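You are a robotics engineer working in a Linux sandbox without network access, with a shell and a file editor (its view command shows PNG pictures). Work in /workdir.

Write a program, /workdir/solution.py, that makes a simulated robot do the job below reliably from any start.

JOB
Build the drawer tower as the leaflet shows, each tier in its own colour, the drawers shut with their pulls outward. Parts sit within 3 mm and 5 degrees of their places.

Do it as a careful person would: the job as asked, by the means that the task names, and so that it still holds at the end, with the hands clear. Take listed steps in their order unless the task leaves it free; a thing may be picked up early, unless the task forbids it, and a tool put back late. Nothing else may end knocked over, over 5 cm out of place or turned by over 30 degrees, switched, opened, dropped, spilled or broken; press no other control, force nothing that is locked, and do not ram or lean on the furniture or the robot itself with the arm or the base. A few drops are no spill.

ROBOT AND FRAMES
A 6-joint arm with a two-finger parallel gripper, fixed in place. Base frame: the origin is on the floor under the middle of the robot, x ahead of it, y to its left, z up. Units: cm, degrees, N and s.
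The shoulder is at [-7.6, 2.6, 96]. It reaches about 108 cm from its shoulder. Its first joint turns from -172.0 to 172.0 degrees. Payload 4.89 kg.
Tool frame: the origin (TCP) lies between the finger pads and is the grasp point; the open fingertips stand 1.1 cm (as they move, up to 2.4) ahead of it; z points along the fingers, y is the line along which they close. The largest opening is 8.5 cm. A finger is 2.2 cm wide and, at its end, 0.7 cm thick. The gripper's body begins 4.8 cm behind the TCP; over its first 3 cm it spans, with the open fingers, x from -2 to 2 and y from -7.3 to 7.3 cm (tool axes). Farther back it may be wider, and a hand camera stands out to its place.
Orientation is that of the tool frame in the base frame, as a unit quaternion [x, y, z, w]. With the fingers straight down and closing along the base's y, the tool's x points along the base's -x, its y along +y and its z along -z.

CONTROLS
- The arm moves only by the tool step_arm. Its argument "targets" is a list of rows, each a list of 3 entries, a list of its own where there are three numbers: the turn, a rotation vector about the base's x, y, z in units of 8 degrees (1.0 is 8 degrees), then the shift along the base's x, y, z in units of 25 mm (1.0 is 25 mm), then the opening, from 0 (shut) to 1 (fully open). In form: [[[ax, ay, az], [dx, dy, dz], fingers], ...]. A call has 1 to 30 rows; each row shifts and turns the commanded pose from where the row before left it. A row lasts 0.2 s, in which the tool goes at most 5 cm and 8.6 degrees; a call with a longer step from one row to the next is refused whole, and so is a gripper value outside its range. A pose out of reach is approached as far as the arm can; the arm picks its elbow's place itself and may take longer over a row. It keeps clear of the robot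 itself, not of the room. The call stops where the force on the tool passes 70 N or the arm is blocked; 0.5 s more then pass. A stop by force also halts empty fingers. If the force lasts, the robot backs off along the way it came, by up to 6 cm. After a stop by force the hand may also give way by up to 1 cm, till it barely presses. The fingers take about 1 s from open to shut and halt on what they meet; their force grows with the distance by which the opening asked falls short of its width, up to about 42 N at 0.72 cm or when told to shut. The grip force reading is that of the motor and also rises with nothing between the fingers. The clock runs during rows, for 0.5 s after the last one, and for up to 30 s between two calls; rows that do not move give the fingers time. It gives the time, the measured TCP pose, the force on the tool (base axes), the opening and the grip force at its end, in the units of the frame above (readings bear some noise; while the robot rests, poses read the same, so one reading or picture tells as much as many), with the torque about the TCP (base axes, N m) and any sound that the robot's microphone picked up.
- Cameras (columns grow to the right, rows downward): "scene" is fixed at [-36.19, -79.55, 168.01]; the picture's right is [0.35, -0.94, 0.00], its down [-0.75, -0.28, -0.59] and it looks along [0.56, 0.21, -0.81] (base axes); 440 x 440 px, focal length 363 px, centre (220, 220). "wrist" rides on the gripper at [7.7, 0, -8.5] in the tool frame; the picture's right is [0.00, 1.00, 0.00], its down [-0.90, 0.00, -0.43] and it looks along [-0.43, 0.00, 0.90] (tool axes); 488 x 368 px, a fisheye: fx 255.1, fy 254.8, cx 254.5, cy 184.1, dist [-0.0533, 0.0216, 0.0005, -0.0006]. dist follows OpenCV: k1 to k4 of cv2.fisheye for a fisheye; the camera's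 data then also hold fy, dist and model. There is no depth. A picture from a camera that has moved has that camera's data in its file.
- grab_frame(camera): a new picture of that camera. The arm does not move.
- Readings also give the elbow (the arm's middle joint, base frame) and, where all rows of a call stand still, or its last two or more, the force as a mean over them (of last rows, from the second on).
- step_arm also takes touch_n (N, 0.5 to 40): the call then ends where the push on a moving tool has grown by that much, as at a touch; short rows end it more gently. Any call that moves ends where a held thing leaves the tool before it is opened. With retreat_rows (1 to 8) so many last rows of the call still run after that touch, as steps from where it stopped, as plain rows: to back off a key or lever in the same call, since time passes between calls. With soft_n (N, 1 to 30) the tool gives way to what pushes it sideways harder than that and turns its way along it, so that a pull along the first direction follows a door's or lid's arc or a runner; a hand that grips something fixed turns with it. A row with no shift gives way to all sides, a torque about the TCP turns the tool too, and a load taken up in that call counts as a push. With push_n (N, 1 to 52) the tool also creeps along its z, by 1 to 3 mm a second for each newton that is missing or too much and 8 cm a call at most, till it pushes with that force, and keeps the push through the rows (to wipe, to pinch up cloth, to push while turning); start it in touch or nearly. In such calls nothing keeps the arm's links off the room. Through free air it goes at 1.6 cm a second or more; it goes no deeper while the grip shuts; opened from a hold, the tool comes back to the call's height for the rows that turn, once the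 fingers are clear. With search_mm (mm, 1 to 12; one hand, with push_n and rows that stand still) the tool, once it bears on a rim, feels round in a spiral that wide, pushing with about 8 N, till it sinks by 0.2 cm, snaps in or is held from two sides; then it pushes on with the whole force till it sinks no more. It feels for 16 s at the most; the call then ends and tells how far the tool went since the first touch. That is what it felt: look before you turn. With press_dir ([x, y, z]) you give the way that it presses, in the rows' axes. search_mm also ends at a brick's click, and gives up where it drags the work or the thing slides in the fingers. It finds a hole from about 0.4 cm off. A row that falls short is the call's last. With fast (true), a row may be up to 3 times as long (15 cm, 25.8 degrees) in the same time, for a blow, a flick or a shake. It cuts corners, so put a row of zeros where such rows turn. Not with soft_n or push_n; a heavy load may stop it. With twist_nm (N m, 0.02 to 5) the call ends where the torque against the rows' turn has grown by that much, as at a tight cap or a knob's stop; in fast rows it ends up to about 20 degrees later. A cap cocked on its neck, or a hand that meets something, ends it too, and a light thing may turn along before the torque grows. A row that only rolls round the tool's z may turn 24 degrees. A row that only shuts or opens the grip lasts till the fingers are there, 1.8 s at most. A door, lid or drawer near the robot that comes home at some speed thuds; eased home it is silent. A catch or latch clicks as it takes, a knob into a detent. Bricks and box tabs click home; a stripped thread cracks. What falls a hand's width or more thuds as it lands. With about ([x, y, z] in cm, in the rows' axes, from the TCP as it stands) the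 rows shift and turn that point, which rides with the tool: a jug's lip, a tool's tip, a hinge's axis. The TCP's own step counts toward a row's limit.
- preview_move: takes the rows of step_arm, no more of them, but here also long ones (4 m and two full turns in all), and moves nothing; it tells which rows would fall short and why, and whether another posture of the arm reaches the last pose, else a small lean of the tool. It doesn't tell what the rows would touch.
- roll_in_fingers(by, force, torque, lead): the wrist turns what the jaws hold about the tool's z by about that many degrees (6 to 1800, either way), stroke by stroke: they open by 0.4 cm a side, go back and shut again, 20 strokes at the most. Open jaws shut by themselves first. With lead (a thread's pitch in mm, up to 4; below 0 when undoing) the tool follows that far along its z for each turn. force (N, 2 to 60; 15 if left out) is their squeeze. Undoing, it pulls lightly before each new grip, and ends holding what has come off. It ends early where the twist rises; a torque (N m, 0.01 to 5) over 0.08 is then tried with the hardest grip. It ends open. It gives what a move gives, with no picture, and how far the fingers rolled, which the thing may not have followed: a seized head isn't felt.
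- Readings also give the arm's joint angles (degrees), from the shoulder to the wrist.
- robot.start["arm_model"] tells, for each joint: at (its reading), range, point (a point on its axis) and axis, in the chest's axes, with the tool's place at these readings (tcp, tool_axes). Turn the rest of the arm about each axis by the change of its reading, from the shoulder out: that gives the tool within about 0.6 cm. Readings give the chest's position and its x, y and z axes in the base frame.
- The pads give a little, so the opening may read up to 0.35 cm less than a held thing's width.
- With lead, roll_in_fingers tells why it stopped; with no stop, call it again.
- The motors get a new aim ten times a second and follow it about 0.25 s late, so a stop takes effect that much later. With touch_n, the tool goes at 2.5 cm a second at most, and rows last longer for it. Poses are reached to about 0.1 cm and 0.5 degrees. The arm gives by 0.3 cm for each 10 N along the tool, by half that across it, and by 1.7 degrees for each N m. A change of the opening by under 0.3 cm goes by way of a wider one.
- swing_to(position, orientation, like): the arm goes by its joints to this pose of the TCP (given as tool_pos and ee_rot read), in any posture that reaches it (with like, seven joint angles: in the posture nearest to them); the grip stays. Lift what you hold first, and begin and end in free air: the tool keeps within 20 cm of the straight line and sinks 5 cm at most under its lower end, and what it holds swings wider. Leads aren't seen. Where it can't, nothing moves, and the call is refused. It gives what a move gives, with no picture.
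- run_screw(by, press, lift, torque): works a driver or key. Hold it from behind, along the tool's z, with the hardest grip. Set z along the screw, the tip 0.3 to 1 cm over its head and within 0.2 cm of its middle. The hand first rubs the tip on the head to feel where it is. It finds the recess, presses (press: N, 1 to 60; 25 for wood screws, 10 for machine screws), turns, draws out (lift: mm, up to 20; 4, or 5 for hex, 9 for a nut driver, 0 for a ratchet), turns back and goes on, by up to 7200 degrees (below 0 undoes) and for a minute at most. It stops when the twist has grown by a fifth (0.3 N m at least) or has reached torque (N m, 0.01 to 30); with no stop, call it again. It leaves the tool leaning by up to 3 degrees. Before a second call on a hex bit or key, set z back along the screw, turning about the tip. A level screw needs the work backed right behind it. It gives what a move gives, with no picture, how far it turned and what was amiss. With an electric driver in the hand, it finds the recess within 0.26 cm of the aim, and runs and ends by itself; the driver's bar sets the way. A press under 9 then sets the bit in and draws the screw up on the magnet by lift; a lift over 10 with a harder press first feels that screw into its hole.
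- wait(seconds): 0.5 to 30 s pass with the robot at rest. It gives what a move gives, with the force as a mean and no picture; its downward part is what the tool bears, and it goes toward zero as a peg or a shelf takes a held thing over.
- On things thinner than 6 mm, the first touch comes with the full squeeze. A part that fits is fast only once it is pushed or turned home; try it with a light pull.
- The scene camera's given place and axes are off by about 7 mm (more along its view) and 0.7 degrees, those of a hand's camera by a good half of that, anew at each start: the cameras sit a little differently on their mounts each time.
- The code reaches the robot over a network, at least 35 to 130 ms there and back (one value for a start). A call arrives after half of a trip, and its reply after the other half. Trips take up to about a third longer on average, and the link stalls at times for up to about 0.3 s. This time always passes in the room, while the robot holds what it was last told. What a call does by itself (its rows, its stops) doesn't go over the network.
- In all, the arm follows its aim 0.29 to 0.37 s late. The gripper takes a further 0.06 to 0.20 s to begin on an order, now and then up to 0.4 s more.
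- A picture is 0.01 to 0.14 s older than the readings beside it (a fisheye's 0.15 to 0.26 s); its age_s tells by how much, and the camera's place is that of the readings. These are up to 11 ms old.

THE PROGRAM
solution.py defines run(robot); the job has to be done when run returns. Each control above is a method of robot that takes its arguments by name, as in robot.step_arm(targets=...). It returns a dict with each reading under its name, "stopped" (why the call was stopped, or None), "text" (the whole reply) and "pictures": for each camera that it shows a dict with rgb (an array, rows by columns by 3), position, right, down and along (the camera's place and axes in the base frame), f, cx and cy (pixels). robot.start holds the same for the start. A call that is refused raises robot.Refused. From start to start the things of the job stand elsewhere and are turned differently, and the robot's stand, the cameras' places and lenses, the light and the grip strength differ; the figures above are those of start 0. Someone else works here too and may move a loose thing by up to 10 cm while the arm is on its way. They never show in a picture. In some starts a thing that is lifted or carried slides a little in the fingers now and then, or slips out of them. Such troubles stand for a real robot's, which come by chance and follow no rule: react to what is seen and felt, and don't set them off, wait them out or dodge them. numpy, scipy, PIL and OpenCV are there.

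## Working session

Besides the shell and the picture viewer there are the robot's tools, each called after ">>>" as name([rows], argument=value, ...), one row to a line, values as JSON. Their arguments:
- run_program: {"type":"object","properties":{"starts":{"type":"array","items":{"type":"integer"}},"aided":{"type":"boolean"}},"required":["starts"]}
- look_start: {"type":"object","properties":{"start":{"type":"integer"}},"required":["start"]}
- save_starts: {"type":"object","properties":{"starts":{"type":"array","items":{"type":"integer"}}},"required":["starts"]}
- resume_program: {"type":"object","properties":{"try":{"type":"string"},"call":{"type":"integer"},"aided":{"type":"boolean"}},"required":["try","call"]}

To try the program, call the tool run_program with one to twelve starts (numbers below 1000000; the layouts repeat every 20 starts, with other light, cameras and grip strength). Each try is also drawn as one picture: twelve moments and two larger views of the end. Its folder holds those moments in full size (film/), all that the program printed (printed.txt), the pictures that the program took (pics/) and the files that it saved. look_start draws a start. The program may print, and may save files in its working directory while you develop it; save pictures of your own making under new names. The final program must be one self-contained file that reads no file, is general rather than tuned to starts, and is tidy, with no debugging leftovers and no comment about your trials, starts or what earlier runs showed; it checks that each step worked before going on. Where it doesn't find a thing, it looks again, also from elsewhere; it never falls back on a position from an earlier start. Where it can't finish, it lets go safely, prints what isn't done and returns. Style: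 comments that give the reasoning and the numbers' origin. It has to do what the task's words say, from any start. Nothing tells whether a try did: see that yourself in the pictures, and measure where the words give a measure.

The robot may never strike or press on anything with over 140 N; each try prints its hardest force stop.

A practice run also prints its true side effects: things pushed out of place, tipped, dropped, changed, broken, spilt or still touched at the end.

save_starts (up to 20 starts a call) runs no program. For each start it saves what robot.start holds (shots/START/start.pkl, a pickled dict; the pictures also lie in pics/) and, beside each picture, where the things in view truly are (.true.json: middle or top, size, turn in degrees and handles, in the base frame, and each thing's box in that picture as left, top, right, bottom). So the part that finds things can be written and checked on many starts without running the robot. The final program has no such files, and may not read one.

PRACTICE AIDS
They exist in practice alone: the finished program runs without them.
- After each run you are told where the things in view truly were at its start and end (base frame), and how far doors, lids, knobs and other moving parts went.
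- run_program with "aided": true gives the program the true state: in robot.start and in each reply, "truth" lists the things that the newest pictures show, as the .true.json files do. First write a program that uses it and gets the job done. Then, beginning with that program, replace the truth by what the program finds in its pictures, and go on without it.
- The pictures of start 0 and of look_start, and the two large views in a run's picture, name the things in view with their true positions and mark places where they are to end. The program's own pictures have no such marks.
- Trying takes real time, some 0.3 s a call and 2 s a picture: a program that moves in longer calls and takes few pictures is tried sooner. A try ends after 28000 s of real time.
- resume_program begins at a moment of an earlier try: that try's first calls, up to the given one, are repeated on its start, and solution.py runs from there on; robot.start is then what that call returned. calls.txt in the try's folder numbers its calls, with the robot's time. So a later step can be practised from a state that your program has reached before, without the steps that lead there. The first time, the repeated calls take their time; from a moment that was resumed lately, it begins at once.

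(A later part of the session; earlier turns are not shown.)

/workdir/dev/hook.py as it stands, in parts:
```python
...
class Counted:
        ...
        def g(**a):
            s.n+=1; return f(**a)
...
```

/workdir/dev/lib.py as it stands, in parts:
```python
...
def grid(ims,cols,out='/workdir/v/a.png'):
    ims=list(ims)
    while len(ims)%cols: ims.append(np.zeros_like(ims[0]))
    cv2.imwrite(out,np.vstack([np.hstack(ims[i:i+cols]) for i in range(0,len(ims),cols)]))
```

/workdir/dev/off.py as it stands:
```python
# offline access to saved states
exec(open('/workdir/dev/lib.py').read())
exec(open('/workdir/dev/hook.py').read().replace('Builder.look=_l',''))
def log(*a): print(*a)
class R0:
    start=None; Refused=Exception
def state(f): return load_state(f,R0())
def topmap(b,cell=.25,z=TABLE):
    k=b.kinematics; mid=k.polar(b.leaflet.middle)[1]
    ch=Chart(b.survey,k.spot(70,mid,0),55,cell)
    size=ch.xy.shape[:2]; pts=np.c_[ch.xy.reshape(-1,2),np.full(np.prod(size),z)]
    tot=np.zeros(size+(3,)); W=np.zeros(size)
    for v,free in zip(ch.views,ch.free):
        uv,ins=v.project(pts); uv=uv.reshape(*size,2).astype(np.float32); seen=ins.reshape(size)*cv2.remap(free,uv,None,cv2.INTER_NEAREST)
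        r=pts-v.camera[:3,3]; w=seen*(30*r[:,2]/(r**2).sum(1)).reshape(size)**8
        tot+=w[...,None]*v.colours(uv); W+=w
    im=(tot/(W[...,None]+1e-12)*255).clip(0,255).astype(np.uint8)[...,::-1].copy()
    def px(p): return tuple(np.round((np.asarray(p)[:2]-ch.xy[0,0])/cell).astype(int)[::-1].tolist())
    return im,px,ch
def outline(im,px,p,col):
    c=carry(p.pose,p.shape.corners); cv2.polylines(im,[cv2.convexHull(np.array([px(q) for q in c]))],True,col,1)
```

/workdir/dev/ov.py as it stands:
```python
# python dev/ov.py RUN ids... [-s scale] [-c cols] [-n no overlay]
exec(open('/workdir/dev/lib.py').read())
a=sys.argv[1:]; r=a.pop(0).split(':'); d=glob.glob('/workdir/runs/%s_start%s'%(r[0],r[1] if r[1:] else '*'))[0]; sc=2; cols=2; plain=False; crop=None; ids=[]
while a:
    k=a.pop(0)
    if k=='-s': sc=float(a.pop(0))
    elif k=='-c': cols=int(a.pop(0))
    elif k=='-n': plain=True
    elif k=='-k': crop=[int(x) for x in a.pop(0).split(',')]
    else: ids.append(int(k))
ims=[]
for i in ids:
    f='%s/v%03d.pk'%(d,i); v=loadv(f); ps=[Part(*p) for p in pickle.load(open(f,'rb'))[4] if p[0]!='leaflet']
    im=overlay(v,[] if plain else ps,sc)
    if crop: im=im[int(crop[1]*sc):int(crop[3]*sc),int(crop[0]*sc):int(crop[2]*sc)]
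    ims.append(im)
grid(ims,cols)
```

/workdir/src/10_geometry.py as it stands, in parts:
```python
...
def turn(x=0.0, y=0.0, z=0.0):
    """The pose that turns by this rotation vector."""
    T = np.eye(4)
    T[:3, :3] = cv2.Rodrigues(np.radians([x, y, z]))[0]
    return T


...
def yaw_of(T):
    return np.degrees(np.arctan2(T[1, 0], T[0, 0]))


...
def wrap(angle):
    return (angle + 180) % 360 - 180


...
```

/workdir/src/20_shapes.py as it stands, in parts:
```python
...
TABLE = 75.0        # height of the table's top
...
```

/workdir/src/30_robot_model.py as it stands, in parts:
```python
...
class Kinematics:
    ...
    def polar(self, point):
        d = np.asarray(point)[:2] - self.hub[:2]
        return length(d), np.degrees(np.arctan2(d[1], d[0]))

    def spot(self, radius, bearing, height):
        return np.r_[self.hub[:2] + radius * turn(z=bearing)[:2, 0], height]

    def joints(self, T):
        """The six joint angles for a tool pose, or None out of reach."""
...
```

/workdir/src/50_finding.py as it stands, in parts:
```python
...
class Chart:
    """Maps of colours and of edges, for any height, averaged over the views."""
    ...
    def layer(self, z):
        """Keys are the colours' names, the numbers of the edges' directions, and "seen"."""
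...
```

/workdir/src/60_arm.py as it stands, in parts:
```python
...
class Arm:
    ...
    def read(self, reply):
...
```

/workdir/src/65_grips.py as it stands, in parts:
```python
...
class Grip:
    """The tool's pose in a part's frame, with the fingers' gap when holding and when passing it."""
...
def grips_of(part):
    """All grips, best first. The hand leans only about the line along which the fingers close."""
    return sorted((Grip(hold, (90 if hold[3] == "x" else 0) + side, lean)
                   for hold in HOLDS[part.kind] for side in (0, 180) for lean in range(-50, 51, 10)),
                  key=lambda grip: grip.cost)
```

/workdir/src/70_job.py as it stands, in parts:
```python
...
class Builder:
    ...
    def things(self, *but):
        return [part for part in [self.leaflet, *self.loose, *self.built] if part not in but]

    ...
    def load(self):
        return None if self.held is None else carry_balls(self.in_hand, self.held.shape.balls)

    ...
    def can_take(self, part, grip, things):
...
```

>>> run_program(starts=[13,14,15,16,17,18,19])

```text
start 13: the program ran to its end; ended at 63 s after 26 calls; force stops 0; side effects: none; picture: runs/027_start13/film.png
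truly, at the start (base frame, cm): tower base middle [42.5, -61.3, 77.8], turned 93.0 degrees; side panel middle [25.9, -89.4, 78.6], turned 135.0 degrees; side panel middle [23.3, -86.9, 78.6], turned 135.0 degrees; wide drawer middle [59.3, -48.3, 77.6], turned -45.0 degrees; divider middle [10.6, -74.4, 77.3], turned 135.0 degrees; divider middle [8.5, -72.3, 77.3], turned 135.0 degrees; deck middle [56.3, -26.9, 78.2], turned -45.0 degrees; side panel middle [20.8, -84.3, 78.6], turned 135.0 degrees; side panel middle [18.2, -81.8, 78.6], turned 135.0 degrees; small drawer middle [33.4, -79.0, 77.6], turned 135.0 degrees; small drawer middle [26.5, -48.7, 77.1], turned -72.0 degrees; deck middle [68.6, -38.9, 78.2], turned -45.0 degrees; side panel middle [15.6, -79.3, 78.6], turned 135.0 degrees; side panel middle [13.1, -76.8, 78.6], turned 135.0 degrees; small drawer middle [21.1, -67.0, 77.6], turned 135.0 degrees; small drawer middle [15.0, -60.9, 77.6], turned 135.0 degrees
truly, at the end (base frame, cm): tower base middle [42.5, -61.3, 77.8], turned 93.0 degrees; side panel middle [25.9, -89.4, 78.6], turned 135.0 degrees; side panel middle [23.3, -86.9, 78.6], turned 135.0 degrees; wide drawer middle [59.3, -48.3, 77.6], turned -45.0 degrees; divider middle [10.6, -74.4, 77.3], turned 135.0 degrees; divider middle [8.5, -72.3, 77.3], turned 135.0 degrees; deck middle [56.3, -26.9, 78.2], turned -45.0 degrees; side panel middle [20.8, -84.3, 78.6], turned 135.0 degrees; side panel middle [18.2, -81.8, 78.6], turned 135.0 degrees; small drawer middle [33.4, -79.0, 77.6], turned 135.0 degrees; small drawer middle [26.5, -48.7, 77.1], turned -72.0 degrees; deck middle [68.6, -38.9, 78.2], turned -45.0 degrees; side panel middle [15.6, -79.3, 78.6], turned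 135.0 degrees; side panel middle [13.1, -76.8, 78.6], turned 135.0 degrees; small drawer middle [21.1, -67.0, 77.6], turned 135.0 degrees; small drawer middle [15.0, -60.9, 77.6], turned 135.0 degrees
63.1 []

start 14: the program ran to its end; ended at 66 s after 26 calls; force stops 0; side effects: none; picture: runs/027_start14/film.png
truly, at the start (base frame, cm): tower base middle [40.4, -53.1, 77.8], turned 108.0 degrees; side panel middle [24.8, -83.4, 78.6], turned 136.0 degrees; side panel middle [22.3, -80.9, 78.6], turned 136.0 degrees; wide drawer middle [59.9, -42.4, 77.6], turned -49.0 degrees; divider middle [9.5, -68.6, 77.3], turned 136.0 degrees; divider middle [7.3, -66.5, 77.3], turned 136.0 degrees; deck middle [58.6, -20.8, 78.2], turned -49.0 degrees; side panel middle [19.7, -78.4, 78.6], turned 136.0 degrees; side panel middle [17.1, -75.9, 78.6], turned 136.0 degrees; small drawer middle [32.3, -73.0, 77.6], turned 136.0 degrees; small drawer middle [29.0, -41.1, 77.1], turned -112.0 degrees; deck middle [69.9, -33.8, 78.2], turned -49.0 degrees; side panel middle [14.5, -73.4, 78.6], turned 136.0 degrees; side panel middle [11.9, -70.9, 78.6], turned 136.0 degrees; small drawer middle [19.9, -61.1, 77.6], turned 136.0 degrees; small drawer middle [13.7, -55.1, 77.6], turned 136.0 degrees
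truly, at the end (base frame, cm): tower base middle [40.4, -53.1, 77.8], turned 108.0 degrees; side panel middle [24.8, -83.4, 78.6], turned 136.0 degrees; wide drawer middle [59.9, -42.4, 77.6], turned -49.0 degrees; divider middle [9.5, -68.6, 77.3], turned 136.0 degrees; divider middle [7.3, -66.5, 77.3], turned 136.0 degrees; deck middle [58.6, -20.8, 78.2], turned -49.0 degrees; side panel middle [19.7, -78.4, 78.6], turned 136.0 degrees; side panel middle [17.1, -75.9, 78.6], turned 136.0 degrees; small drawer middle [32.3, -73.0, 77.6], turned 136.0 degrees; small drawer middle [29.0, -41.1, 77.1], turned -112.0 degrees; deck middle [69.9, -33.8, 78.2], turned -49.0 degrees; side panel middle [14.5, -73.4, 78.6], turned 136.0 degrees; side panel middle [11.9, -70.9, 78.6], turned 136.0 degrees; small drawer middle [19.9, -61.1, 77.6], turned 136.0 degrees; small drawer middle [13.7, -55.1, 77.6], turned 136.0 degrees; tower lid middle [48.8, -29.3, 76.7], turned -49.0 degrees
66.2 []

start 15: the program ran to its end; ended at 63 s after 26 calls; force stops 0; side effects: none; picture: runs/027_start15/film.png
truly, at the start (base frame, cm): tower base middle [45.1, -67.2, 77.8], turned 58.0 degrees; side panel middle [26.5, -96.1, 78.6], turned 131.0 degrees; side panel middle [24.1, -93.4, 78.6], turned 131.0 degrees; wide drawer middle [59.7, -52.4, 77.6], turned -45.0 degrees; divider middle [12.5, -79.9, 77.3], turned 131.0 degrees; divider middle [10.5, -77.7, 77.3], turned 131.0 degrees; deck middle [56.9, -31.0, 78.2], turned -45.0 degrees; side panel middle [21.8, -90.7, 78.6], turned 131.0 degrees; side panel middle [19.4, -88.0, 78.6], turned 131.0 degrees; small drawer middle [34.0, -84.0, 77.6], turned 67.0 degrees; small drawer middle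 [26.7, -61.5, 77.1], turned -143.0 degrees; deck middle [69.0, -43.2, 78.2], turned -45.0 degrees; side panel middle [17.1, -85.2, 78.6], turned 131.0 degrees; side panel middle [14.7, -82.5, 78.6], turned 131.0 degrees; small drawer middle [23.6, -73.4, 77.6], turned 131.0 degrees; small drawer middle [33.5, -49.1, 77.1], turned 166.0 degrees
truly, at the end (base frame, cm): tower base middle [45.1, -67.2, 77.8], turned 58.0 degrees; side panel middle [26.5, -96.1, 78.6], turned 131.0 degrees; side panel middle [24.1, -93.4, 78.6], turned 131.0 degrees; wide drawer middle [59.7, -52.4, 77.6], turned -45.0 degrees; divider middle [12.5, -79.9, 77.3], turned 131.0 degrees; divider middle [10.5, -77.7, 77.3], turned 131.0 degrees; deck middle [56.9, -31.0, 78.2], turned -45.0 degrees; side panel middle [21.8, -90.7, 78.6], turned 131.0 degrees; side panel middle [19.4, -88.0, 78.6], turned 131.0 degrees; small drawer middle [34.0, -84.0, 77.6], turned 67.0 degrees; small drawer middle [26.7, -61.5, 77.1], turned -143.0 degrees; deck middle [69.0, -43.2, 78.2], turned -45.0 degrees; side panel middle [17.1, -85.2, 78.6], turned 131.0 degrees; side panel middle [14.7, -82.5, 78.6], turned 131.0 degrees; small drawer middle [23.6, -73.4, 77.6], turned 131.0 degrees; small drawer middle [33.5, -49.1, 77.1], turned 166.0 degrees
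63.1 []

start 16: the program ran to its end; ended at 66 s after 26 calls; force stops 0; side effects: none; picture: runs/027_start16/film.png
truly, at the start (base frame, cm): tower base middle [35.6, -57.3, 77.8], turned -8.0 degrees; side panel middle [25.9, -91.0, 78.6], turned 135.0 degrees; side panel middle [23.4, -88.5, 78.6], turned 135.0 degrees; wide drawer middle [61.0, -48.3, 77.6], turned -47.0 degrees; divider middle [10.8, -75.9, 77.3], turned 135.0 degrees; divider middle [8.7, -73.8, 77.3], turned 135.0 degrees; deck middle [58.8, -26.7, 78.2], turned -47.0 degrees; side panel middle [20.8, -85.9, 78.6], turned 135.0 degrees; side panel middle [18.3, -83.4, 78.6], turned 135.0 degrees; small drawer middle [52.8, -64.8, 77.1], turned -79.0 degrees; small drawer middle [27.5, -74.6, 77.6], turned 135.0 degrees; deck middle [70.6, -39.2, 78.2], turned -47.0 degrees; side panel middle [15.8, -80.8, 78.6], turned 135.0 degrees; side panel middle [13.2, -78.3, 78.6], turned 135.0 degrees; small drawer middle [21.4, -68.6, 77.6], turned 135.0 degrees; small drawer middle [15.3, -62.5, 77.6], turned 135.0 degrees
truly, at the end (base frame, cm): tower base middle [35.6, -57.3, 77.8], turned -8.0 degrees; side panel middle [25.9, -91.0, 78.6], turned 135.0 degrees; side panel middle [23.4, -88.5, 78.6], turned 135.0 degrees; wide drawer middle [61.0, -48.3, 77.6], turned -47.0 degrees; divider middle [10.8, -75.9, 77.3], turned 135.0 degrees; divider middle [8.7, -73.8, 77.3], turned 135.0 degrees; deck middle [58.8, -26.7, 78.2], turned -47.0 degrees; side panel middle [20.8, -85.9, 78.6], turned 135.0 degrees; side panel middle [18.3, -83.4, 78.6], turned 135.0 degrees; small drawer middle [52.8, -64.8, 77.1], turned -79.0 degrees; small drawer middle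 [27.5, -74.6, 77.6], turned 135.0 degrees; deck middle [70.6, -39.2, 78.2], turned -47.0 degrees; side panel middle [15.8, -80.8, 78.6], turned 135.0 degrees; side panel middle [13.2, -78.3, 78.6], turned 135.0 degrees; small drawer middle [21.4, -68.6, 77.6], turned 135.0 degrees; small drawer middle [15.3, -62.5, 77.6], turned 135.0 degrees
66.1 []

start 17: the program ran to its end; ended at 70 s after 27 calls; force stops 0; side effects: none; picture: runs/027_start17/film.png
truly, at the start (base frame, cm): tower base middle [47.1, -67.0, 77.8], turned 111.0 degrees; side panel middle [29.5, -94.5, 78.6], turned 135.0 degrees; side panel middle [26.9, -92.0, 78.6], turned 135.0 degrees; wide drawer middle [58.8, -51.0, 77.6], turned -35.0 degrees; divider middle [14.3, -79.4, 77.3], turned 135.0 degrees; divider middle [12.2, -77.3, 77.3], turned 135.0 degrees; deck middle [57.0, -31.1, 78.2], turned -45.0 degrees; side panel middle [24.4, -89.5, 78.6], turned 135.0 degrees; side panel middle [21.8, -86.9, 78.6], turned 135.0 degrees; small drawer middle [33.9, -81.9, 77.6], turned 61.0 degrees; small drawer middle [26.4, -57.5, 77.1], turned 28.0 degrees; deck middle [69.0, -43.4, 78.2], turned -45.0 degrees; side panel middle [19.3, -84.4, 78.6], turned 135.0 degrees; side panel middle [16.7, -81.8, 78.6], turned 135.0 degrees; small drawer middle [24.9, -72.1, 77.6], turned 135.0 degrees; small drawer middle [18.8, -66.0, 77.6], turned 135.0 degrees
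truly, at the end (base frame, cm): tower base middle [47.1, -67.0, 77.8], turned 111.0 degrees; side panel middle [29.5, -94.5, 78.6], turned 135.0 degrees; side panel middle [26.9, -92.0, 78.6], turned 135.0 degrees; wide drawer middle [58.8, -51.0, 77.6], turned -35.0 degrees; divider middle [14.3, -79.4, 77.3], turned 135.0 degrees; divider middle [12.2, -77.3, 77.3], turned 135.0 degrees; deck middle [57.0, -31.1, 78.2], turned -45.0 degrees; side panel middle [24.4, -89.5, 78.6], turned 135.0 degrees; side panel middle [21.8, -86.9, 78.6], turned 135.0 degrees; small drawer middle [33.9, -81.9, 77.6], turned 61.0 degrees; small drawer middle [26.4, -57.5, 77.1], turned 28.0 degrees; deck middle [69.0, -43.4, 78.2], turned -45.0 degrees; side panel middle [19.3, -84.4, 78.6], turned 135.0 degrees; side panel middle [16.7, -81.8, 78.6], turned 135.0 degrees; small drawer middle [24.9, -72.1, 77.6], turned 135.0 degrees; small drawer middle [18.8, -66.0, 77.6], turned 135.0 degrees
69.5 []

start 18: the program ran to its end; ended at 80 s after 32 calls; force stops 0; side effects: none; picture: runs/027_start18/film.png
truly, at the start (base frame, cm): tower base middle [32.8, -59.6, 77.8], turned 146.0 degrees; side panel middle [26.0, -97.3, 78.6], turned 133.0 degrees; side panel middle [23.6, -94.6, 78.6], turned 133.0 degrees; wide drawer middle [60.2, -55.1, 77.6], turned -63.0 degrees; divider middle [11.5, -81.6, 77.3], turned 133.0 degrees; divider middle [9.5, -79.4, 77.3], turned 133.0 degrees; deck middle [58.7, -32.8, 78.2], turned -48.0 degrees; side panel middle [21.1, -92.0, 78.6], turned 133.0 degrees; side panel middle [18.7, -89.4, 78.6], turned 133.0 degrees; small drawer middle [47.7, -76.1, 77.1], turned -41.0 degrees; small drawer middle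 [32.6, -87.0, 77.6], turned 71.0 degrees; deck middle [70.2, -45.7, 78.2], turned -48.0 degrees; side panel middle [16.3, -86.7, 78.6], turned 133.0 degrees; side panel middle [13.8, -84.1, 78.6], turned 133.0 degrees; small drawer middle [22.3, -74.7, 77.6], turned 133.0 degrees; small drawer middle [16.5, -68.4, 77.6], turned 133.0 degrees
truly, at the end (base frame, cm): tower base middle [32.8, -59.6, 77.8], turned 146.0 degrees; side panel middle [26.0, -97.3, 78.6], turned 133.0 degrees; side panel middle [23.6, -94.6, 78.6], turned 133.0 degrees; wide drawer middle [60.2, -55.1, 77.6], turned -63.0 degrees; deck middle [58.7, -32.8, 78.2], turned -48.0 degrees; side panel middle [21.1, -92.0, 78.6], turned 133.0 degrees; side panel middle [18.7, -89.4, 78.6], turned 133.0 degrees; small drawer middle [47.7, -76.1, 77.1], turned -41.0 degrees; deck middle [70.2, -45.7, 78.2], turned -48.0 degrees; side panel middle [16.3, -86.7, 78.6], turned 133.0 degrees; side panel middle [13.8, -84.1, 78.6], turned 133.0 degrees; small drawer middle [22.3, -74.7, 77.6], turned 133.0 degrees; tower lid middle [49.0, -41.5, 76.7], turned -48.0 degrees; deck tray middle [59.5, -43.7, 75.6], turned -48.0 degrees
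80.0 []

start 19: the program ran to its end; ended at 66 s after 26 calls; force stops 0; side effects: none; picture: runs/027_start19/film.png
truly, at the start (base frame, cm): tower base middle [42.3, -57.1, 77.8], turned -41.0 degrees; side panel middle [22.3, -87.7, 78.6], turned 139.0 degrees; side panel middle [19.6, -85.4, 78.6], turned 139.0 degrees; wide drawer middle [56.5, -42.6, 77.6], turned -45.0 degrees; divider middle [6.2, -73.6, 77.3], turned 139.0 degrees; divider middle [3.9, -71.7, 77.3], turned 139.0 degrees; deck middle [53.7, -21.1, 78.2], turned -45.0 degrees; side panel middle [16.8, -83.0, 78.6], turned 139.0 degrees; side panel middle [14.1, -80.6, 78.6], turned 139.0 degrees; small drawer middle [29.2, -77.0, 77.6], turned 139.0 degrees; small drawer middle [22.7, -71.3, 77.6], turned 139.0 degrees; deck middle [65.8, -33.3, 78.2], turned -45.0 degrees; side panel middle [11.4, -78.3, 78.6], turned 139.0 degrees; side panel middle [8.7, -75.9, 78.6], turned 139.0 degrees; small drawer middle [16.2, -65.6, 77.6], turned 139.0 degrees; small drawer middle [9.8, -60.0, 77.6], turned 139.0 degrees
truly, at the end (base frame, cm): tower base middle [42.3, -57.1, 77.8], turned -41.0 degrees; side panel middle [22.3, -87.7, 78.6], turned 139.0 degrees; side panel middle [19.6, -85.4, 78.6], turned 139.0 degrees; wide drawer middle [56.5, -42.6, 77.6], turned -45.0 degrees; divider middle [6.2, -73.6, 77.3], turned 139.0 degrees; divider middle [3.9, -71.7, 77.3], turned 139.0 degrees; deck middle [53.7, -21.1, 78.2], turned -45.0 degrees; side panel middle [16.8, -83.0, 78.6], turned 139.0 degrees; side panel middle [14.1, -80.6, 78.6], turned 139.0 degrees; small drawer middle [29.2, -77.0, 77.6], turned 139.0 degrees; small drawer middle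 [22.7, -71.3, 77.6], turned 139.0 degrees; deck middle [65.8, -33.3, 78.2], turned -45.0 degrees; side panel middle [11.4, -78.3, 78.6], turned 139.0 degrees; side panel middle [8.7, -75.9, 78.6], turned 139.0 degrees; small drawer middle [16.2, -65.6, 77.6], turned 139.0 degrees; small drawer middle [9.8, -60.0, 77.6], turned 139.0 degrees
65.5 []
```

```bash
cd /workdir; mkdir -p st; for s in 0 2 3 4; do cp runs/025_start$s/s00.st st/$s.st; done; cp runs/024_start12/s00.st st/12.st; for d in runs/026_* runs/027_*; do cp $d/s00.st st/${d##*start}.st; done; ls st
```

```text
0.st
1.st
10.st
11.st
12.st
13.st
14.st
15.st
16.st
17.st
18.st
19.st
2.st
3.st
4.st
5.st
6.st
7.st
8.st
9.st
```

```bash
cd /workdir && cat > dev/t18.py <<'E'
exec(open('/workdir/dev/off.py').read())
ims=[]
for s in range(20):
    b=state('st/%d.st'%s); im,px,ch=topmap(b,.25)
    k=b.kinematics; mid=k.polar(b.leaflet.middle)[1]
    for p in b.things(): outline(im,px,p,(0,0,255))
    for r in (50,70,90): cv2.circle(im,px(k.hub),r*4,(0,255,255),1)
    c=px(k.spot(70,mid,0)); M=cv2.getRotationMatrix2D(c,180-mid,1); im=cv2.warpAffine(im,M,im.shape[1::-1])[90:370,20:420]
    im=im.copy(); cv2.putText(im,str(s),(5,20),0,.7,(0,255,0),2)
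    ims.append(im)
grid(ims,4)
E
python dev/t18.py
```

```text
(no output)
```

View /workdir/v/a.png

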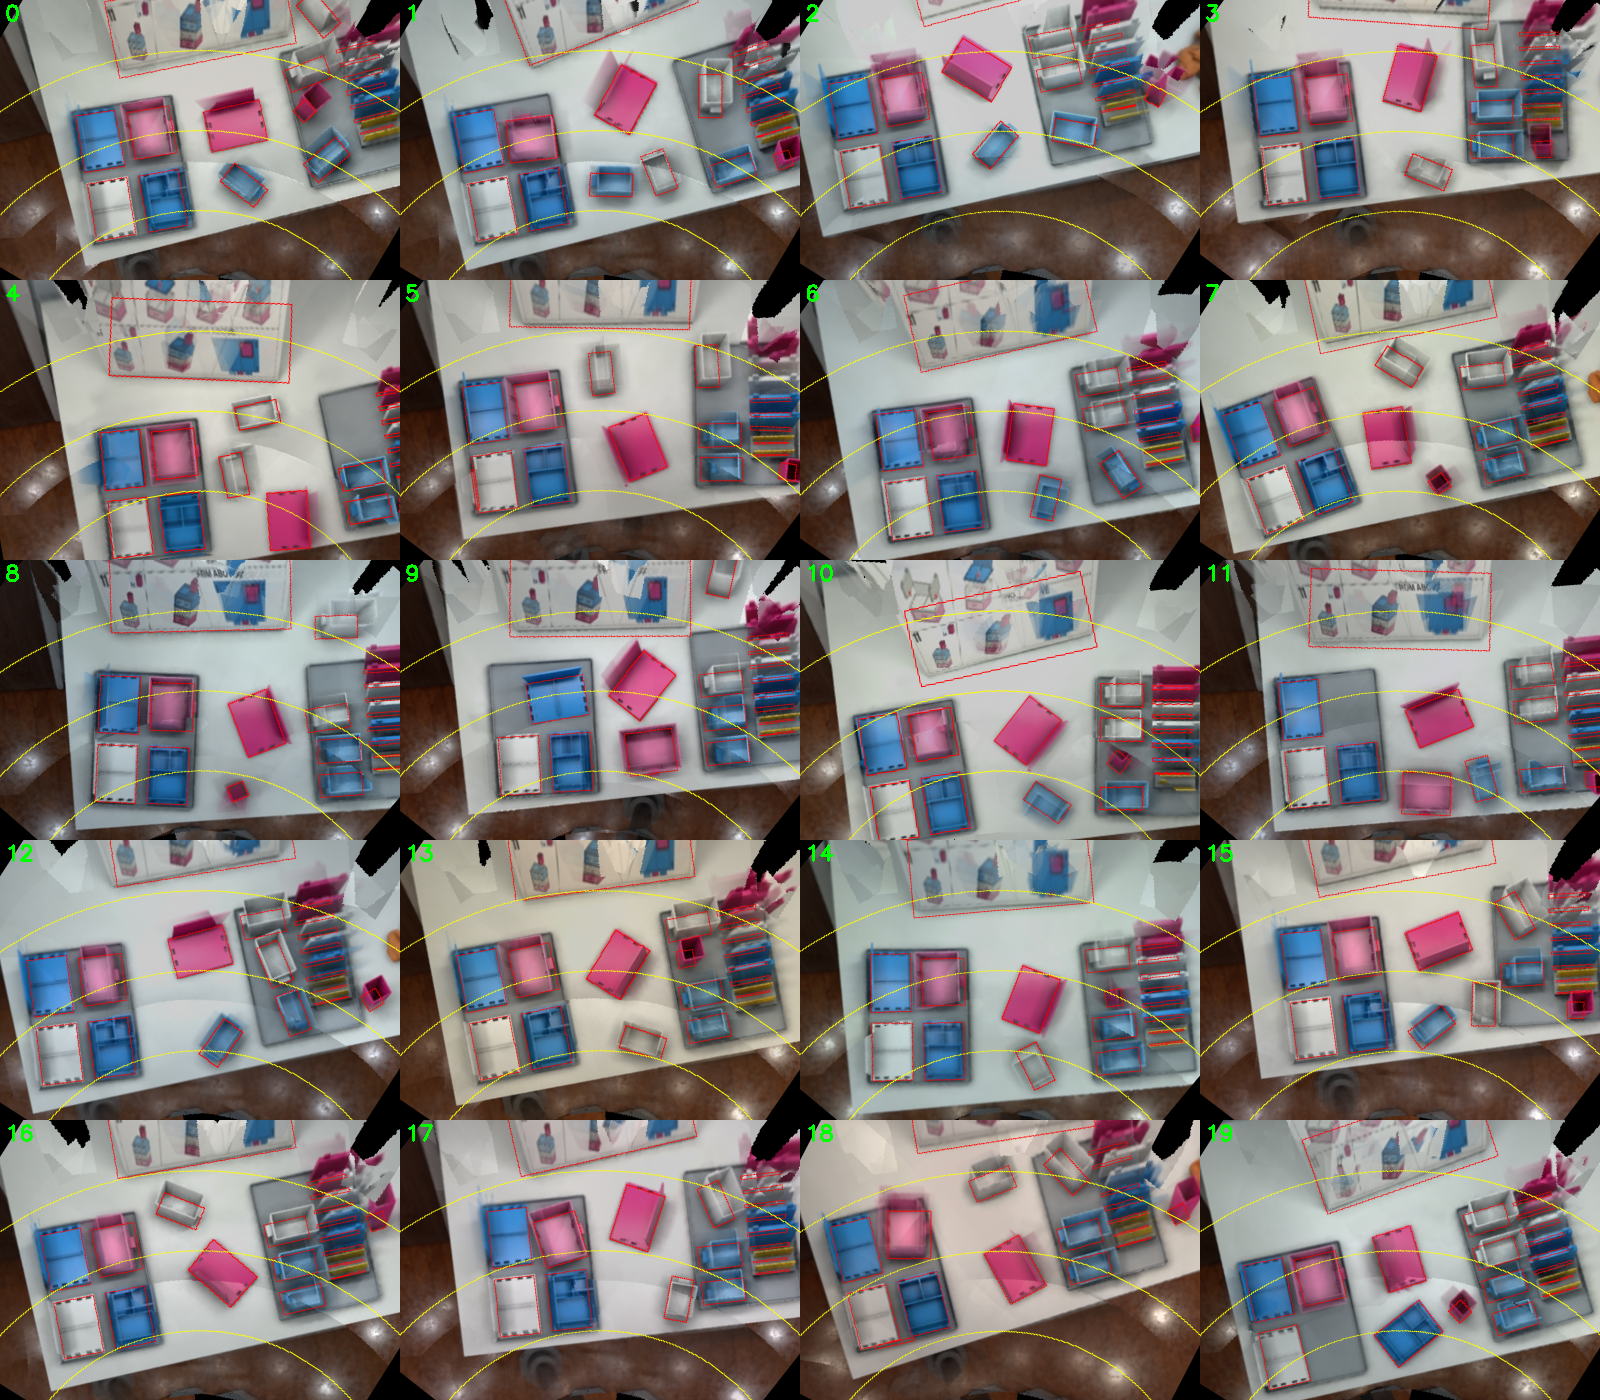

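```bash
cd /workdir && cat > dev/t20.py <<'E'
exec(open('/workdir/dev/off.py').read())
# which grips can take each side, and where (r) can they be put
for s in range(20):
    b=state('st/%d.st'%s); k=b.kinematics
    sides=sorted([p for p in b.loose if p.kind=='side'],key=lambda p:-k.polar(p.middle)[0])
    out=[]
    for p in sides[:2]:
        for gone in ([],[q for q in sides[:2] if q is not p]):
            ok=[g for g in grips_of(p) if b.can_take(p,g,b.things(p,*gone))]
            out.append('%s r%.0f %s'%(p.colour,k.polar(p.middle)[0],[round(g.cost*10) for g in ok[:3]]))
    others=[(str(p),round(k.polar(p.middle)[0]),np.round(k.polar(p.middle)[1])) for p in b.loose if p.kind!='side' and not any(b.can_take(p,g,b.things(p)) for g in grips_of(p))]
    print(s,out,others)
E
python dev/t20.py
```

```text
0 ['pink r99 [40, 40]', 'pink r99 [40, 40, 50]', 'pink r96 [20, 20, 30]', 'pink r96 [20, 20, 30]'] []
1 ['pink r97 [30, 30, 40]', 'pink r97 [30, 30, 40]', 'pink r95 [20, 20, 30]', 'pink r95 [20, 20, 30]'] []
2 ['pink r99 []', 'pink r99 []', 'pink r96 [30, 30, 40]', 'pink r96 [30, 30, 40]'] []
3 ['pink r100 []', 'pink r100 []', 'pink r97 []', 'pink r97 []'] []
4 ['pink r89 [0, 0, 10]', 'pink r89 [0, 0, 10]', 'pink r87 [0, 0, 10]', 'pink r87 [0, 0, 10]'] []
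5 ['white r84 [0, 0, 10]', 'white r84 [0, 0, 10]', 'blue r81 [0, 0, 10]', 'blue r81 [0, 0, 10]'] [('white deck', 58, np.float64(-26.0))]
6 ['pink r89 [0, 0, 10]', 'pink r89 [0, 0, 10]', 'pink r86 [0, 0, 10]', 'pink r86 [0, 0, 10]'] []
7 ['pink r91 [10, 10, 20]', 'pink r91 [10, 10, 20]', 'pink r88 [0, 0, 10]', 'pink r88 [0, 0, 10]'] []
8 ['pink r88 [0, 0, 10]', 'pink r88 [0, 0, 10]', 'pink r85 [0, 0, 10]', 'pink r85 [0, 0, 10]'] []
9 ['pink r93 [20, 20, 30]', 'pink r93 [20, 20, 30]', 'pink r90 [0, 0, 10]', 'pink r90 [0, 0, 10]'] []
10 ['pink r83 [0, 0, 10]', 'pink r83 [0, 0, 10]', 'pink r80 [0, 0, 10]', 'pink r80 [0, 0, 10]'] []
11 ['pink r89 [0, 0, 10]', 'pink r89 [0, 0, 10]', 'pink r86 [0, 0, 10]', 'pink r86 [0, 0, 10]'] []
12 ['pink r91 [10, 10, 20]', 'pink r91 [10, 10, 20]', 'pink r87 [0, 0, 10]', 'pink r87 [0, 0, 10]'] []
13 ['pink r92 [10, 10, 20]', 'pink r92 [10, 10, 20]', 'pink r89 [0, 0, 10]', 'pink r89 [0, 0, 10]'] []
14 ['pink r85 [0, 0, 10]', 'pink r85 [0, 0, 10]', 'pink r83 [0, 0, 10]', 'pink r83 [0, 0, 10]'] []
15 ['pink r98 []', 'pink r98 [50]', 'pink r95 [20, 20, 30]', 'pink r95 [20, 20, 30]'] [('yellow divider', 78, np.float64(-87.0))]
16 ['pink r93 [10, 10, 20]', 'pink r93 [10, 10, 20]', 'pink r90 [0, 0, 10]', 'pink r90 [0, 0, 10]'] []
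17 ['pink r97 [30, 30, 40]', 'pink r97 [30, 30, 40]', 'pink r94 [20, 20, 30]', 'pink r94 [20, 20, 30]'] []
18 ['pink r99 []', 'pink r99 [50]', 'pink r96 [30, 30, 40]', 'pink r96 [30, 30, 40]'] []
19 ['pink r89 [0, 0, 10]', 'pink r89 [0, 0, 10]', 'pink r87 [0, 0, 10]', 'pink r87 [0, 0, 10]'] []
```

```bash
cd /workdir && grep -n "plan\|refit" runs/024_start12/log.txt | sed -n 1,16p | cut -c1-160; python dev/ov.py 026:5 4 5 8 9 -s 1.6 -n
```

```text
2:  refit 12 blue deck 0.93 33.4 [ 0.01 -0.   -0.   -0.   -0.   -0.02]
3:  refit 13 white deck 0.88 21.4 [-0.   -0.    0.01  0.   -0.    0.02]
4:  refit 13 blue top 0.93 23.1 [-0.   -0.   -0.   -0.    0.   -0.02]
5:  refit 11 pink wide drawer 0.67 6.4 [-0.    0.    0.   -0.   -0.    0.05]
9:  refit 14 pink base 0.96 27.1 [ 0.02  0.02 -0.02 -0.   -0.   -0.06]
13:  refit 16 pink base 0.93 32.0 [-0.    0.05 -0.01 -0.   -0.   -0.13]
15:plan pink side 0.0 [-84.96  64.38  39.03 103.41  90.    49.95] [-58.09  42.72  81.86 124.58  90.    -5.42]
16:  refit 17 pink side 0.85 0.0 [ 0.1   0.01  0.   -0.    0.   -0.09]
26:plan pink side 1.0 [-81.1   66.93  35.77 108.65  98.06  53.4 ] [-69.56  39.4   91.66 140.63  87.1  -16.67]
27:  refit 21 pink side 0.8 0.0 [ 0.08 -0.05  0.   -0.    0.   -0.13]
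37:plan pink wide drawer 0.0 [-51.21  41.44  84.16 125.6   90.    -1.64] [-64.09  36.76  91.96 128.72  90.    78.5 ]
38:  refit 25 pink wide drawer 0.82 8.8 [ 0.01  0.    0.03  0.   -0.   -0.25]
48:plan yellow divider 0.0 [-95.84  41.09  85.85 126.94  90.    39.  ] [-61.8   42.07  82.61 124.68  90.    -9.3 ]
49:  refit 29 yellow divider 0.95 0.0 [ 0.01 -0.01 -0.    0.    0.   -0.25]
61:plan yellow divider 0.0 [-93.97  43.66  80.97 124.63  90.    41.12] [-64.97  42.03  82.69 124.72  90.   -12.57]
62:  refit 33 yellow divider 0.95 0.0 [-0.   -0.04 -0.    0.   -0.   -0.06]
```

View /workdir/v/a.png

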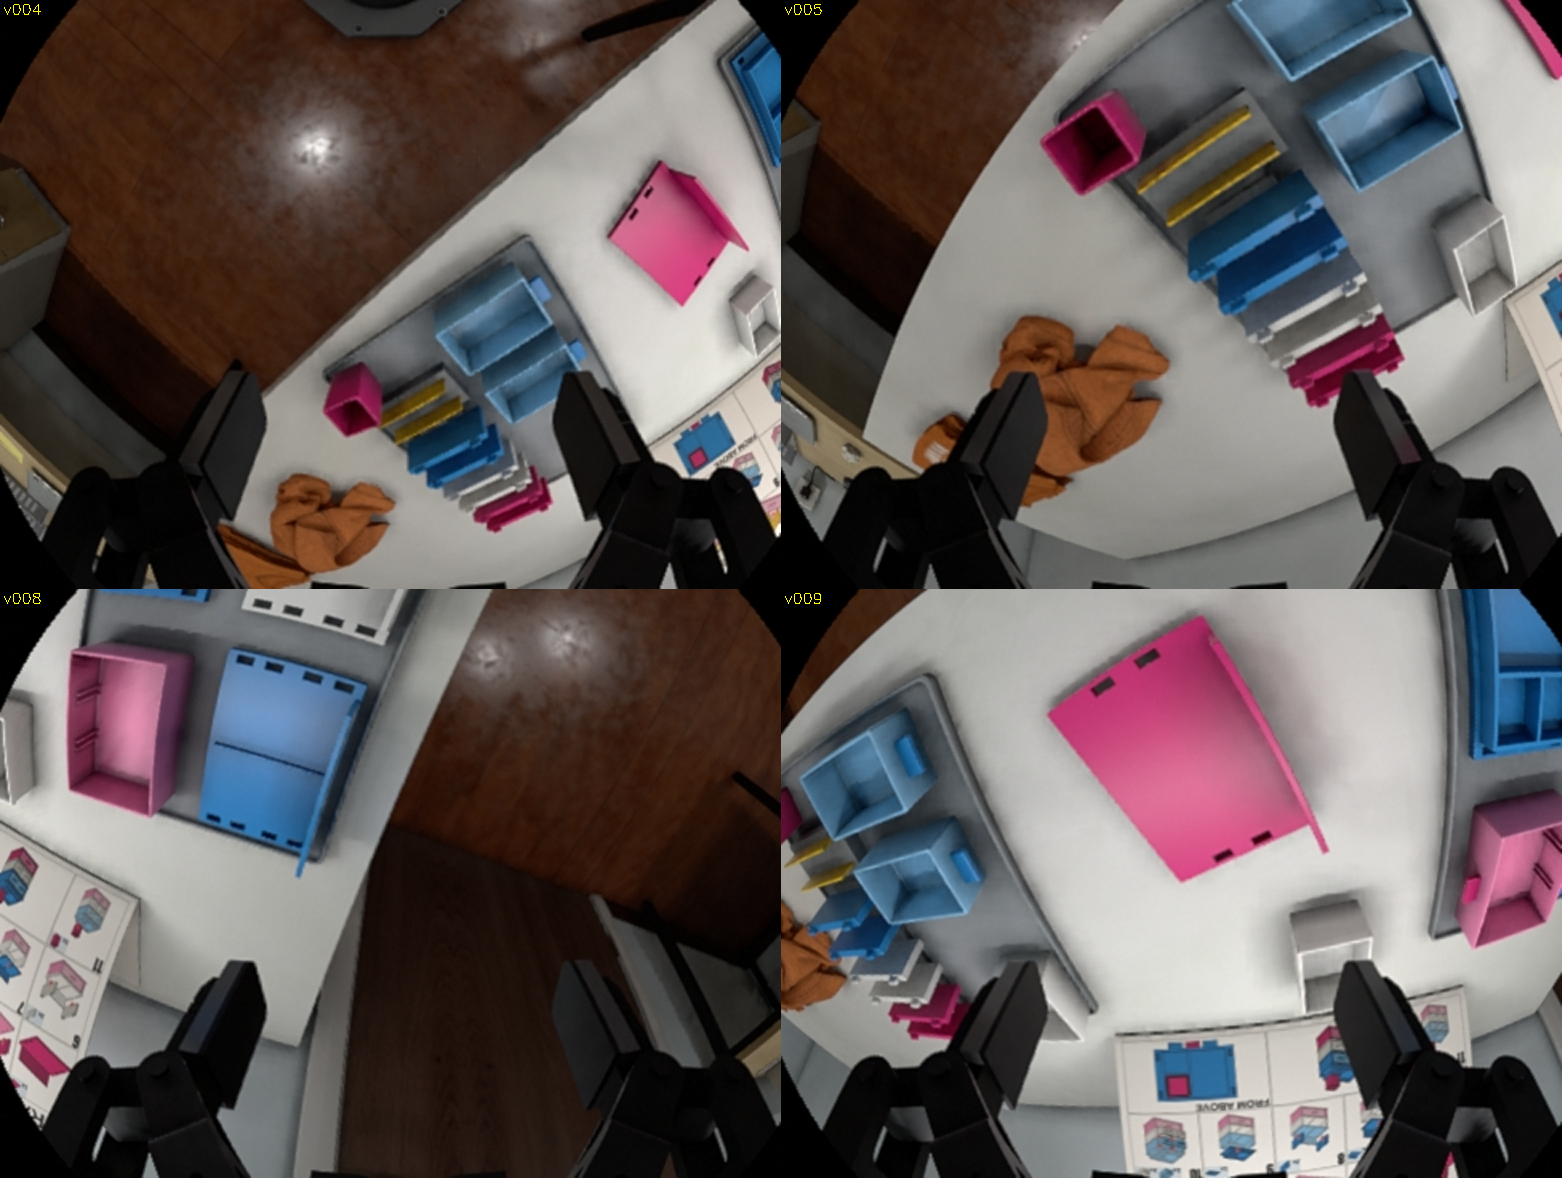

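```bash
cd /workdir && grep -n "refit.*side" runs/024_start12/log.txt | cut -c1-60; python dev/ov.py 024:12 41 45 54 55 -s 1.8 -n -k 60,0,450,330
```

```text
16:  refit 17 pink side 0.85 0.0 [ 0.1   0.01  0.   -0.    0
27:  refit 21 pink side 0.8 0.0 [ 0.08 -0.05  0.   -0.    0.
86:  refit 41 white side 0.8 0.0 [ 0.1   0.03  0.    0.    0
97:  refit 45 white side 0.86 0.0 [ 0.11  0.03  0.   -0.    
119:  refit 53 blue side 0.86 0.0 [-0.    0.02  0.   -0.    
130:  refit 57 blue side 0.81 0.0 [ 0.04  0.01  0.   -0.    
```

View /workdir/v/a.png

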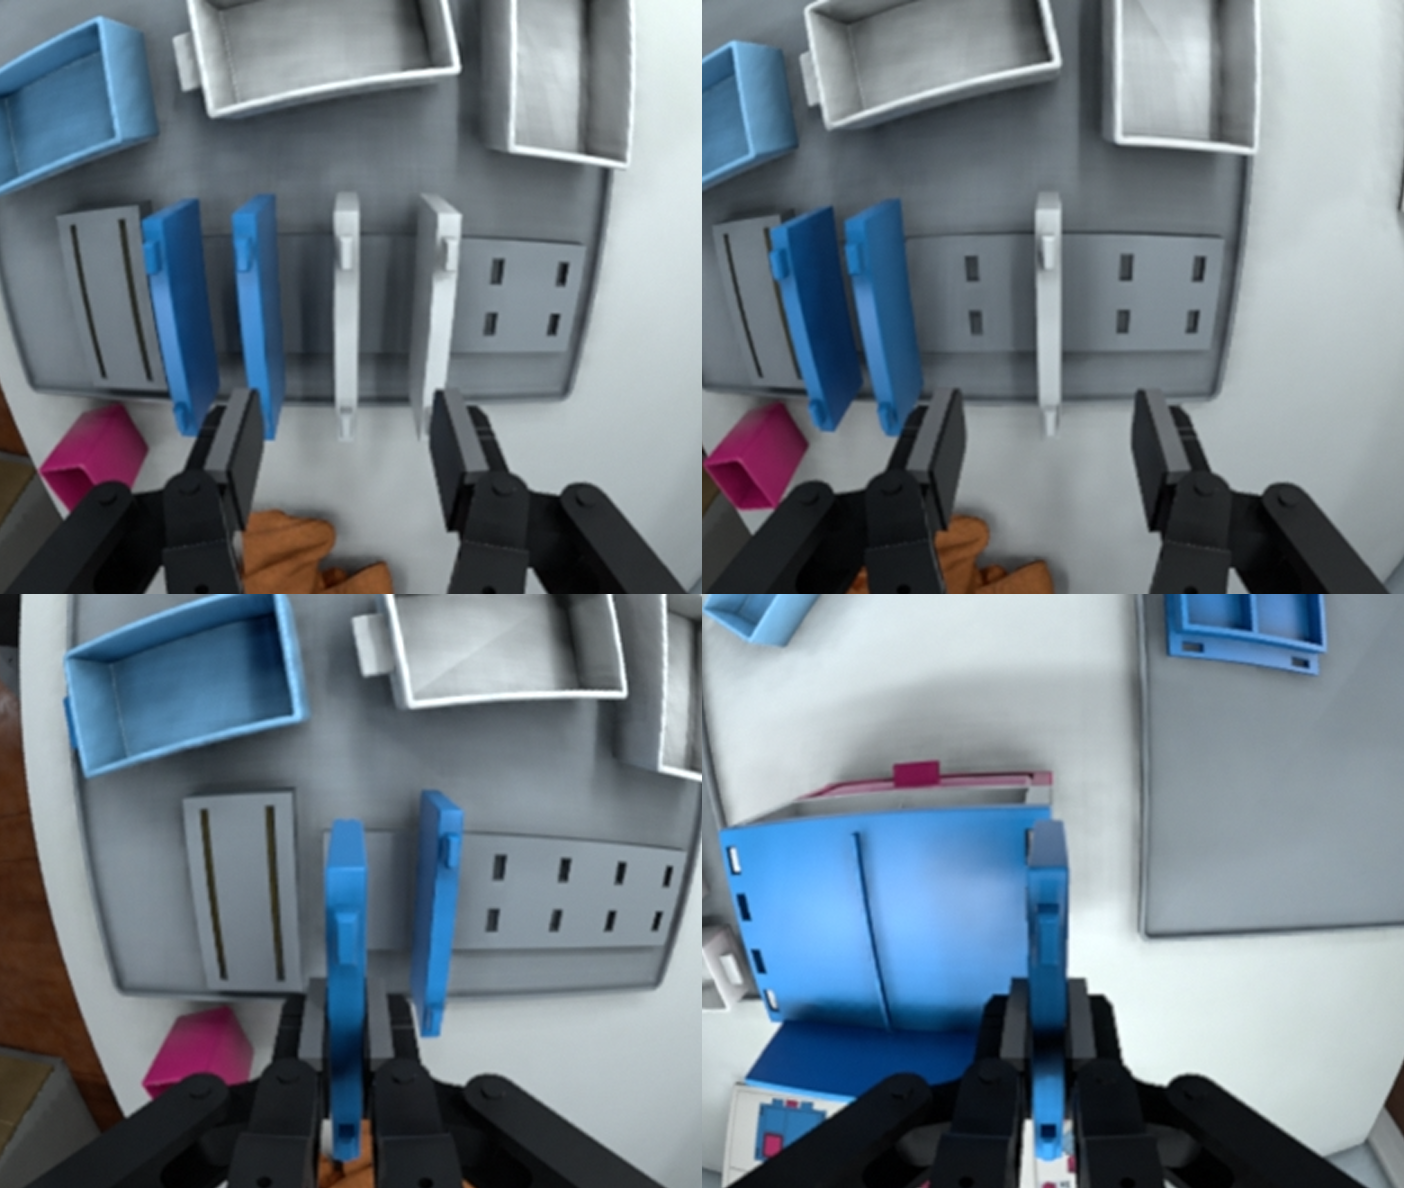

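```bash
cd /workdir && cat > dev/t20.py <<'E'
exec(open('/workdir/dev/off.py').read())
for s in (0,2,3,15,18):
    b=state('st/%d.st'%s); k=b.kinematics
    sides=sorted([p for p in b.loose if p.kind=='side'],key=lambda p:-k.polar(p.middle)[0])
    for p,gone in ((sides[0],[sides[1]]),(sides[1],[])):
        print(s,p,np.round(k.polar(p.middle)),round(wrap(yaw_of(p.pose)-k.polar(p.middle)[1])))
        for y,z in ((0,2.3),(0,1.5),(1.5,1.5),(2.5,1.5),(3.3,1.5)):
            row=''
            for lean in range(0,71,10):
                c='.'
                for sy,side,sl in itertools.product((1,-1),(0,180),(1,-1)):
                    g=Grip((0,sy*y,z,'x',.87,0),90+side,sl*lean)
                    if k.joints(p.pose@g.tool) is not None:
                        c=max(c,'r')
                        if b.can_take(p,g,b.things(p,*gone)): c='y'
                row+=c
            print('   ',y,z,row)
E
python dev/t20.py
```

```text
0 pink side [ 99. -83.] -142
    0 2.3 ...ryyrr
    0 1.5 ...ryyrr
    1.5 1.5 ...yyyrr
    2.5 1.5 ...yyyrr
    3.3 1.5 ...yyyrr
0 pink side [ 96. -84.] -142
    0 2.3 ..yyyrrr
    0 1.5 ..yrrrrr
    1.5 1.5 ..yyyrrr
    2.5 1.5 ..yyyyrr
    3.3 1.5 .ryyyrrr
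2 pink side [ 99. -72.] -153
    0 2.3 ........
    0 1.5 ........
    1.5 1.5 ........
    2.5 1.5 ........
    3.3 1.5 .....r..
2 pink side [ 96. -73.] -152
    0 2.3 ...yyrrr
    0 1.5 ...rrrrr
    1.5 1.5 ...ryrrr
    2.5 1.5 ..ryyyrr
    3.3 1.5 ..ryyrrr
3 pink side [100. -73.] -158
    0 2.3 ........
    0 1.5 ........
    1.5 1.5 ........
    2.5 1.5 ........
    3.3 1.5 ........
3 pink side [ 97. -74.] -157
    0 2.3 .....rr.
    0 1.5 .....r..
    1.5 1.5 ....yrr.
    2.5 1.5 ....yyy.
    3.3 1.5 ...ryyy.
15 pink side [ 98. -78.] -151
    0 2.3 ....ryr.
    0 1.5 ....ryr.
    1.5 1.5 ....yyr.
    2.5 1.5 ...ryyr.
    3.3 1.5 ...ryyr.
15 pink side [ 95. -79.] -150
    0 2.3 ..yyyrrr
    0 1.5 ..yrrrrr
    1.5 1.5 ..yyyrrr
    2.5 1.5 ..yyyyrr
    3.3 1.5 .ryyyyrr
18 pink side [ 99. -78.] -149
    0 2.3 .....yr.
    0 1.5 .....y..
    1.5 1.5 ....yyr.
    2.5 1.5 ....yyr.
    3.3 1.5 ...ryyr.
18 pink side [ 96. -79.] -148
    0 2.3 ..ryyrrr
    0 1.5 ..rrrrrr
    1.5 1.5 ..yyyrrr
    2.5 1.5 ..yyyrrr
    3.3 1.5 ..yyyrrr
```

```bash
cd /workdir && cat > dev/t20.py <<'E'
exec(open('/workdir/dev/off.py').read())
for s in (0,2,3,15,18):
    b=state('st/%d.st'%s); k=b.kinematics; k.limits[2,0]=10
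    sides=sorted([p for p in b.loose if p.kind=='side'],key=lambda p:-k.polar(p.middle)[0])
    for p,gone in ((sides[0],[sides[1]]),(sides[1],[])):
        print(s,p,np.round(k.polar(p.middle)),round(wrap(yaw_of(p.pose)-k.polar(p.middle)[1])))
        for y,z in ((0,1.8),(2.5,1.8)):
          rows=[]
          for tip in (0,4,8,12):
            row=''
            for lean in range(0,71,10):
                c='.'
                for sy,side,sl,st in itertools.product((1,-1),(0,180),(1,-1),(1,-1)):
                    g=Grip((0,sy*y,z,'x',.87,0),90+side,sl*lean); g.tool=turn(y=st*tip)@g.tool; g.open+=tip/8
                    if k.joints(p.pose@g.tool) is not None:
                        c=max(c,'r')
                        if b.can_take(p,g,b.things(p,*gone)): c='y'
                row+=c
            rows.append(row)
          print('   ',y,z,*rows)
E
python dev/t20.py; python - <<'E'
import pickle
s=pickle.load(open('/workdir/shots/3/start.pkl','rb')); print(s['arm_model']['range'])
E
```

```text
0 pink side [ 99. -83.] -142
    0 1.8 ...ryyrr ...yyyrr ..yyyyrr .ryyyyrr
    2.5 1.8 ...yyyrr ..yyyyrr .ryyyyrr .yyyyyrr
0 pink side [ 96. -84.] -142
    0 1.8 ..yyrrrr .rrrrrrr .rrrrrrr rrrrrrrr
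    2.5 1.8 .ryyyyrr .rrrrrrr rrrrrrrr rrrrrrrr
2 pink side [ 99. -72.] -153
    0 1.8 ........ ....yy.. ...yyyr. ..yyyrr.
    2.5 1.8 .....y.. ...ryyr. ..yyyyr. .yyyyrr.
2 pink side [ 96. -73.] -152
    0 1.8 ...yrrrr ..rrrrrr .rrrrrrr rrrrrrrr
    2.5 1.8 ..ryyyrr .rrrrrrr rrrrrrrr rrrrrrrr
3 pink side [100. -73.] -158
    0 1.8 ........ ........ ........ ...yyy..
    2.5 1.8 ........ ........ ........ ..ryyy..
3 pink side [ 97. -74.] -157
    0 1.8 ....rrr. ...rrrr. .rrrrrr. rrrrrrrr
    2.5 1.8 ...ryyy. ..rrrrr. .rrrrrrr rrrrrrrr
15 pink side [ 98. -78.] -151
    0 1.8 ....yyr. ...yyyr. ..yyyyr. .yyyyrrr
    2.5 1.8 ...ryyr. ..ryyyrr .ryyyyrr ryyyyyrr
15 pink side [ 95. -79.] -150
    0 1.8 ..yyrrrr .rrrrrrr rrrrrrrr rrrrrrrr
    2.5 1.8 .ryyyyrr .rrrrrrr rrrrrrrr rrrrrrrr
18 pink side [ 99. -78.] -149
    0 1.8 ....ryr. ...yyyr. ..ryyyr. .ryyyyrr
    2.5 1.8 ...ryyr. ...yyyrr ..yyyyrr .yyyyyrr
18 pink side [ 96. -79.] -148
    0 1.8 ..ryrrrr ..yyrrrr .yyyyrrr ryyyyyrr
    2.5 1.8 ..yyyyrr .yyyyyrr ryyyyyrr yyyyyyrr
[[-170.0, 170.0], [-95.0, 112.0], [0.0, 0.0], [2.0, 164.0], [-66.0, 273.0], [-170.0, 170.0], [-175.0, 175.0]]
```

```bash
cd /workdir && cat > dev/t21.py <<'E'
exec(open('/workdir/dev/off.py').read())
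ims=[]
for s in (2,9,14):
    b=state('st/%d.st'%s); k=b.kinematics; mid=k.polar(b.leaflet.middle)[1]
    ch=Chart(b.survey,k.spot(68,mid-8,0),36,0.4,b.surveyed); L=ch.layer(TABLE)
    e=np.max([L[i] for i in range(12)],0)
    for m in (L['bright'],L['white'],e,(L['seen']>1e-3)*1.):
        ims.append(cv2.resize((m.clip(0,1)*255).astype(np.uint8),None,fx=2.2,fy=2.2,interpolation=cv2.INTER_NEAREST))
grid(ims,4)
E
python dev/t21.py
```

```text
(no output)
```

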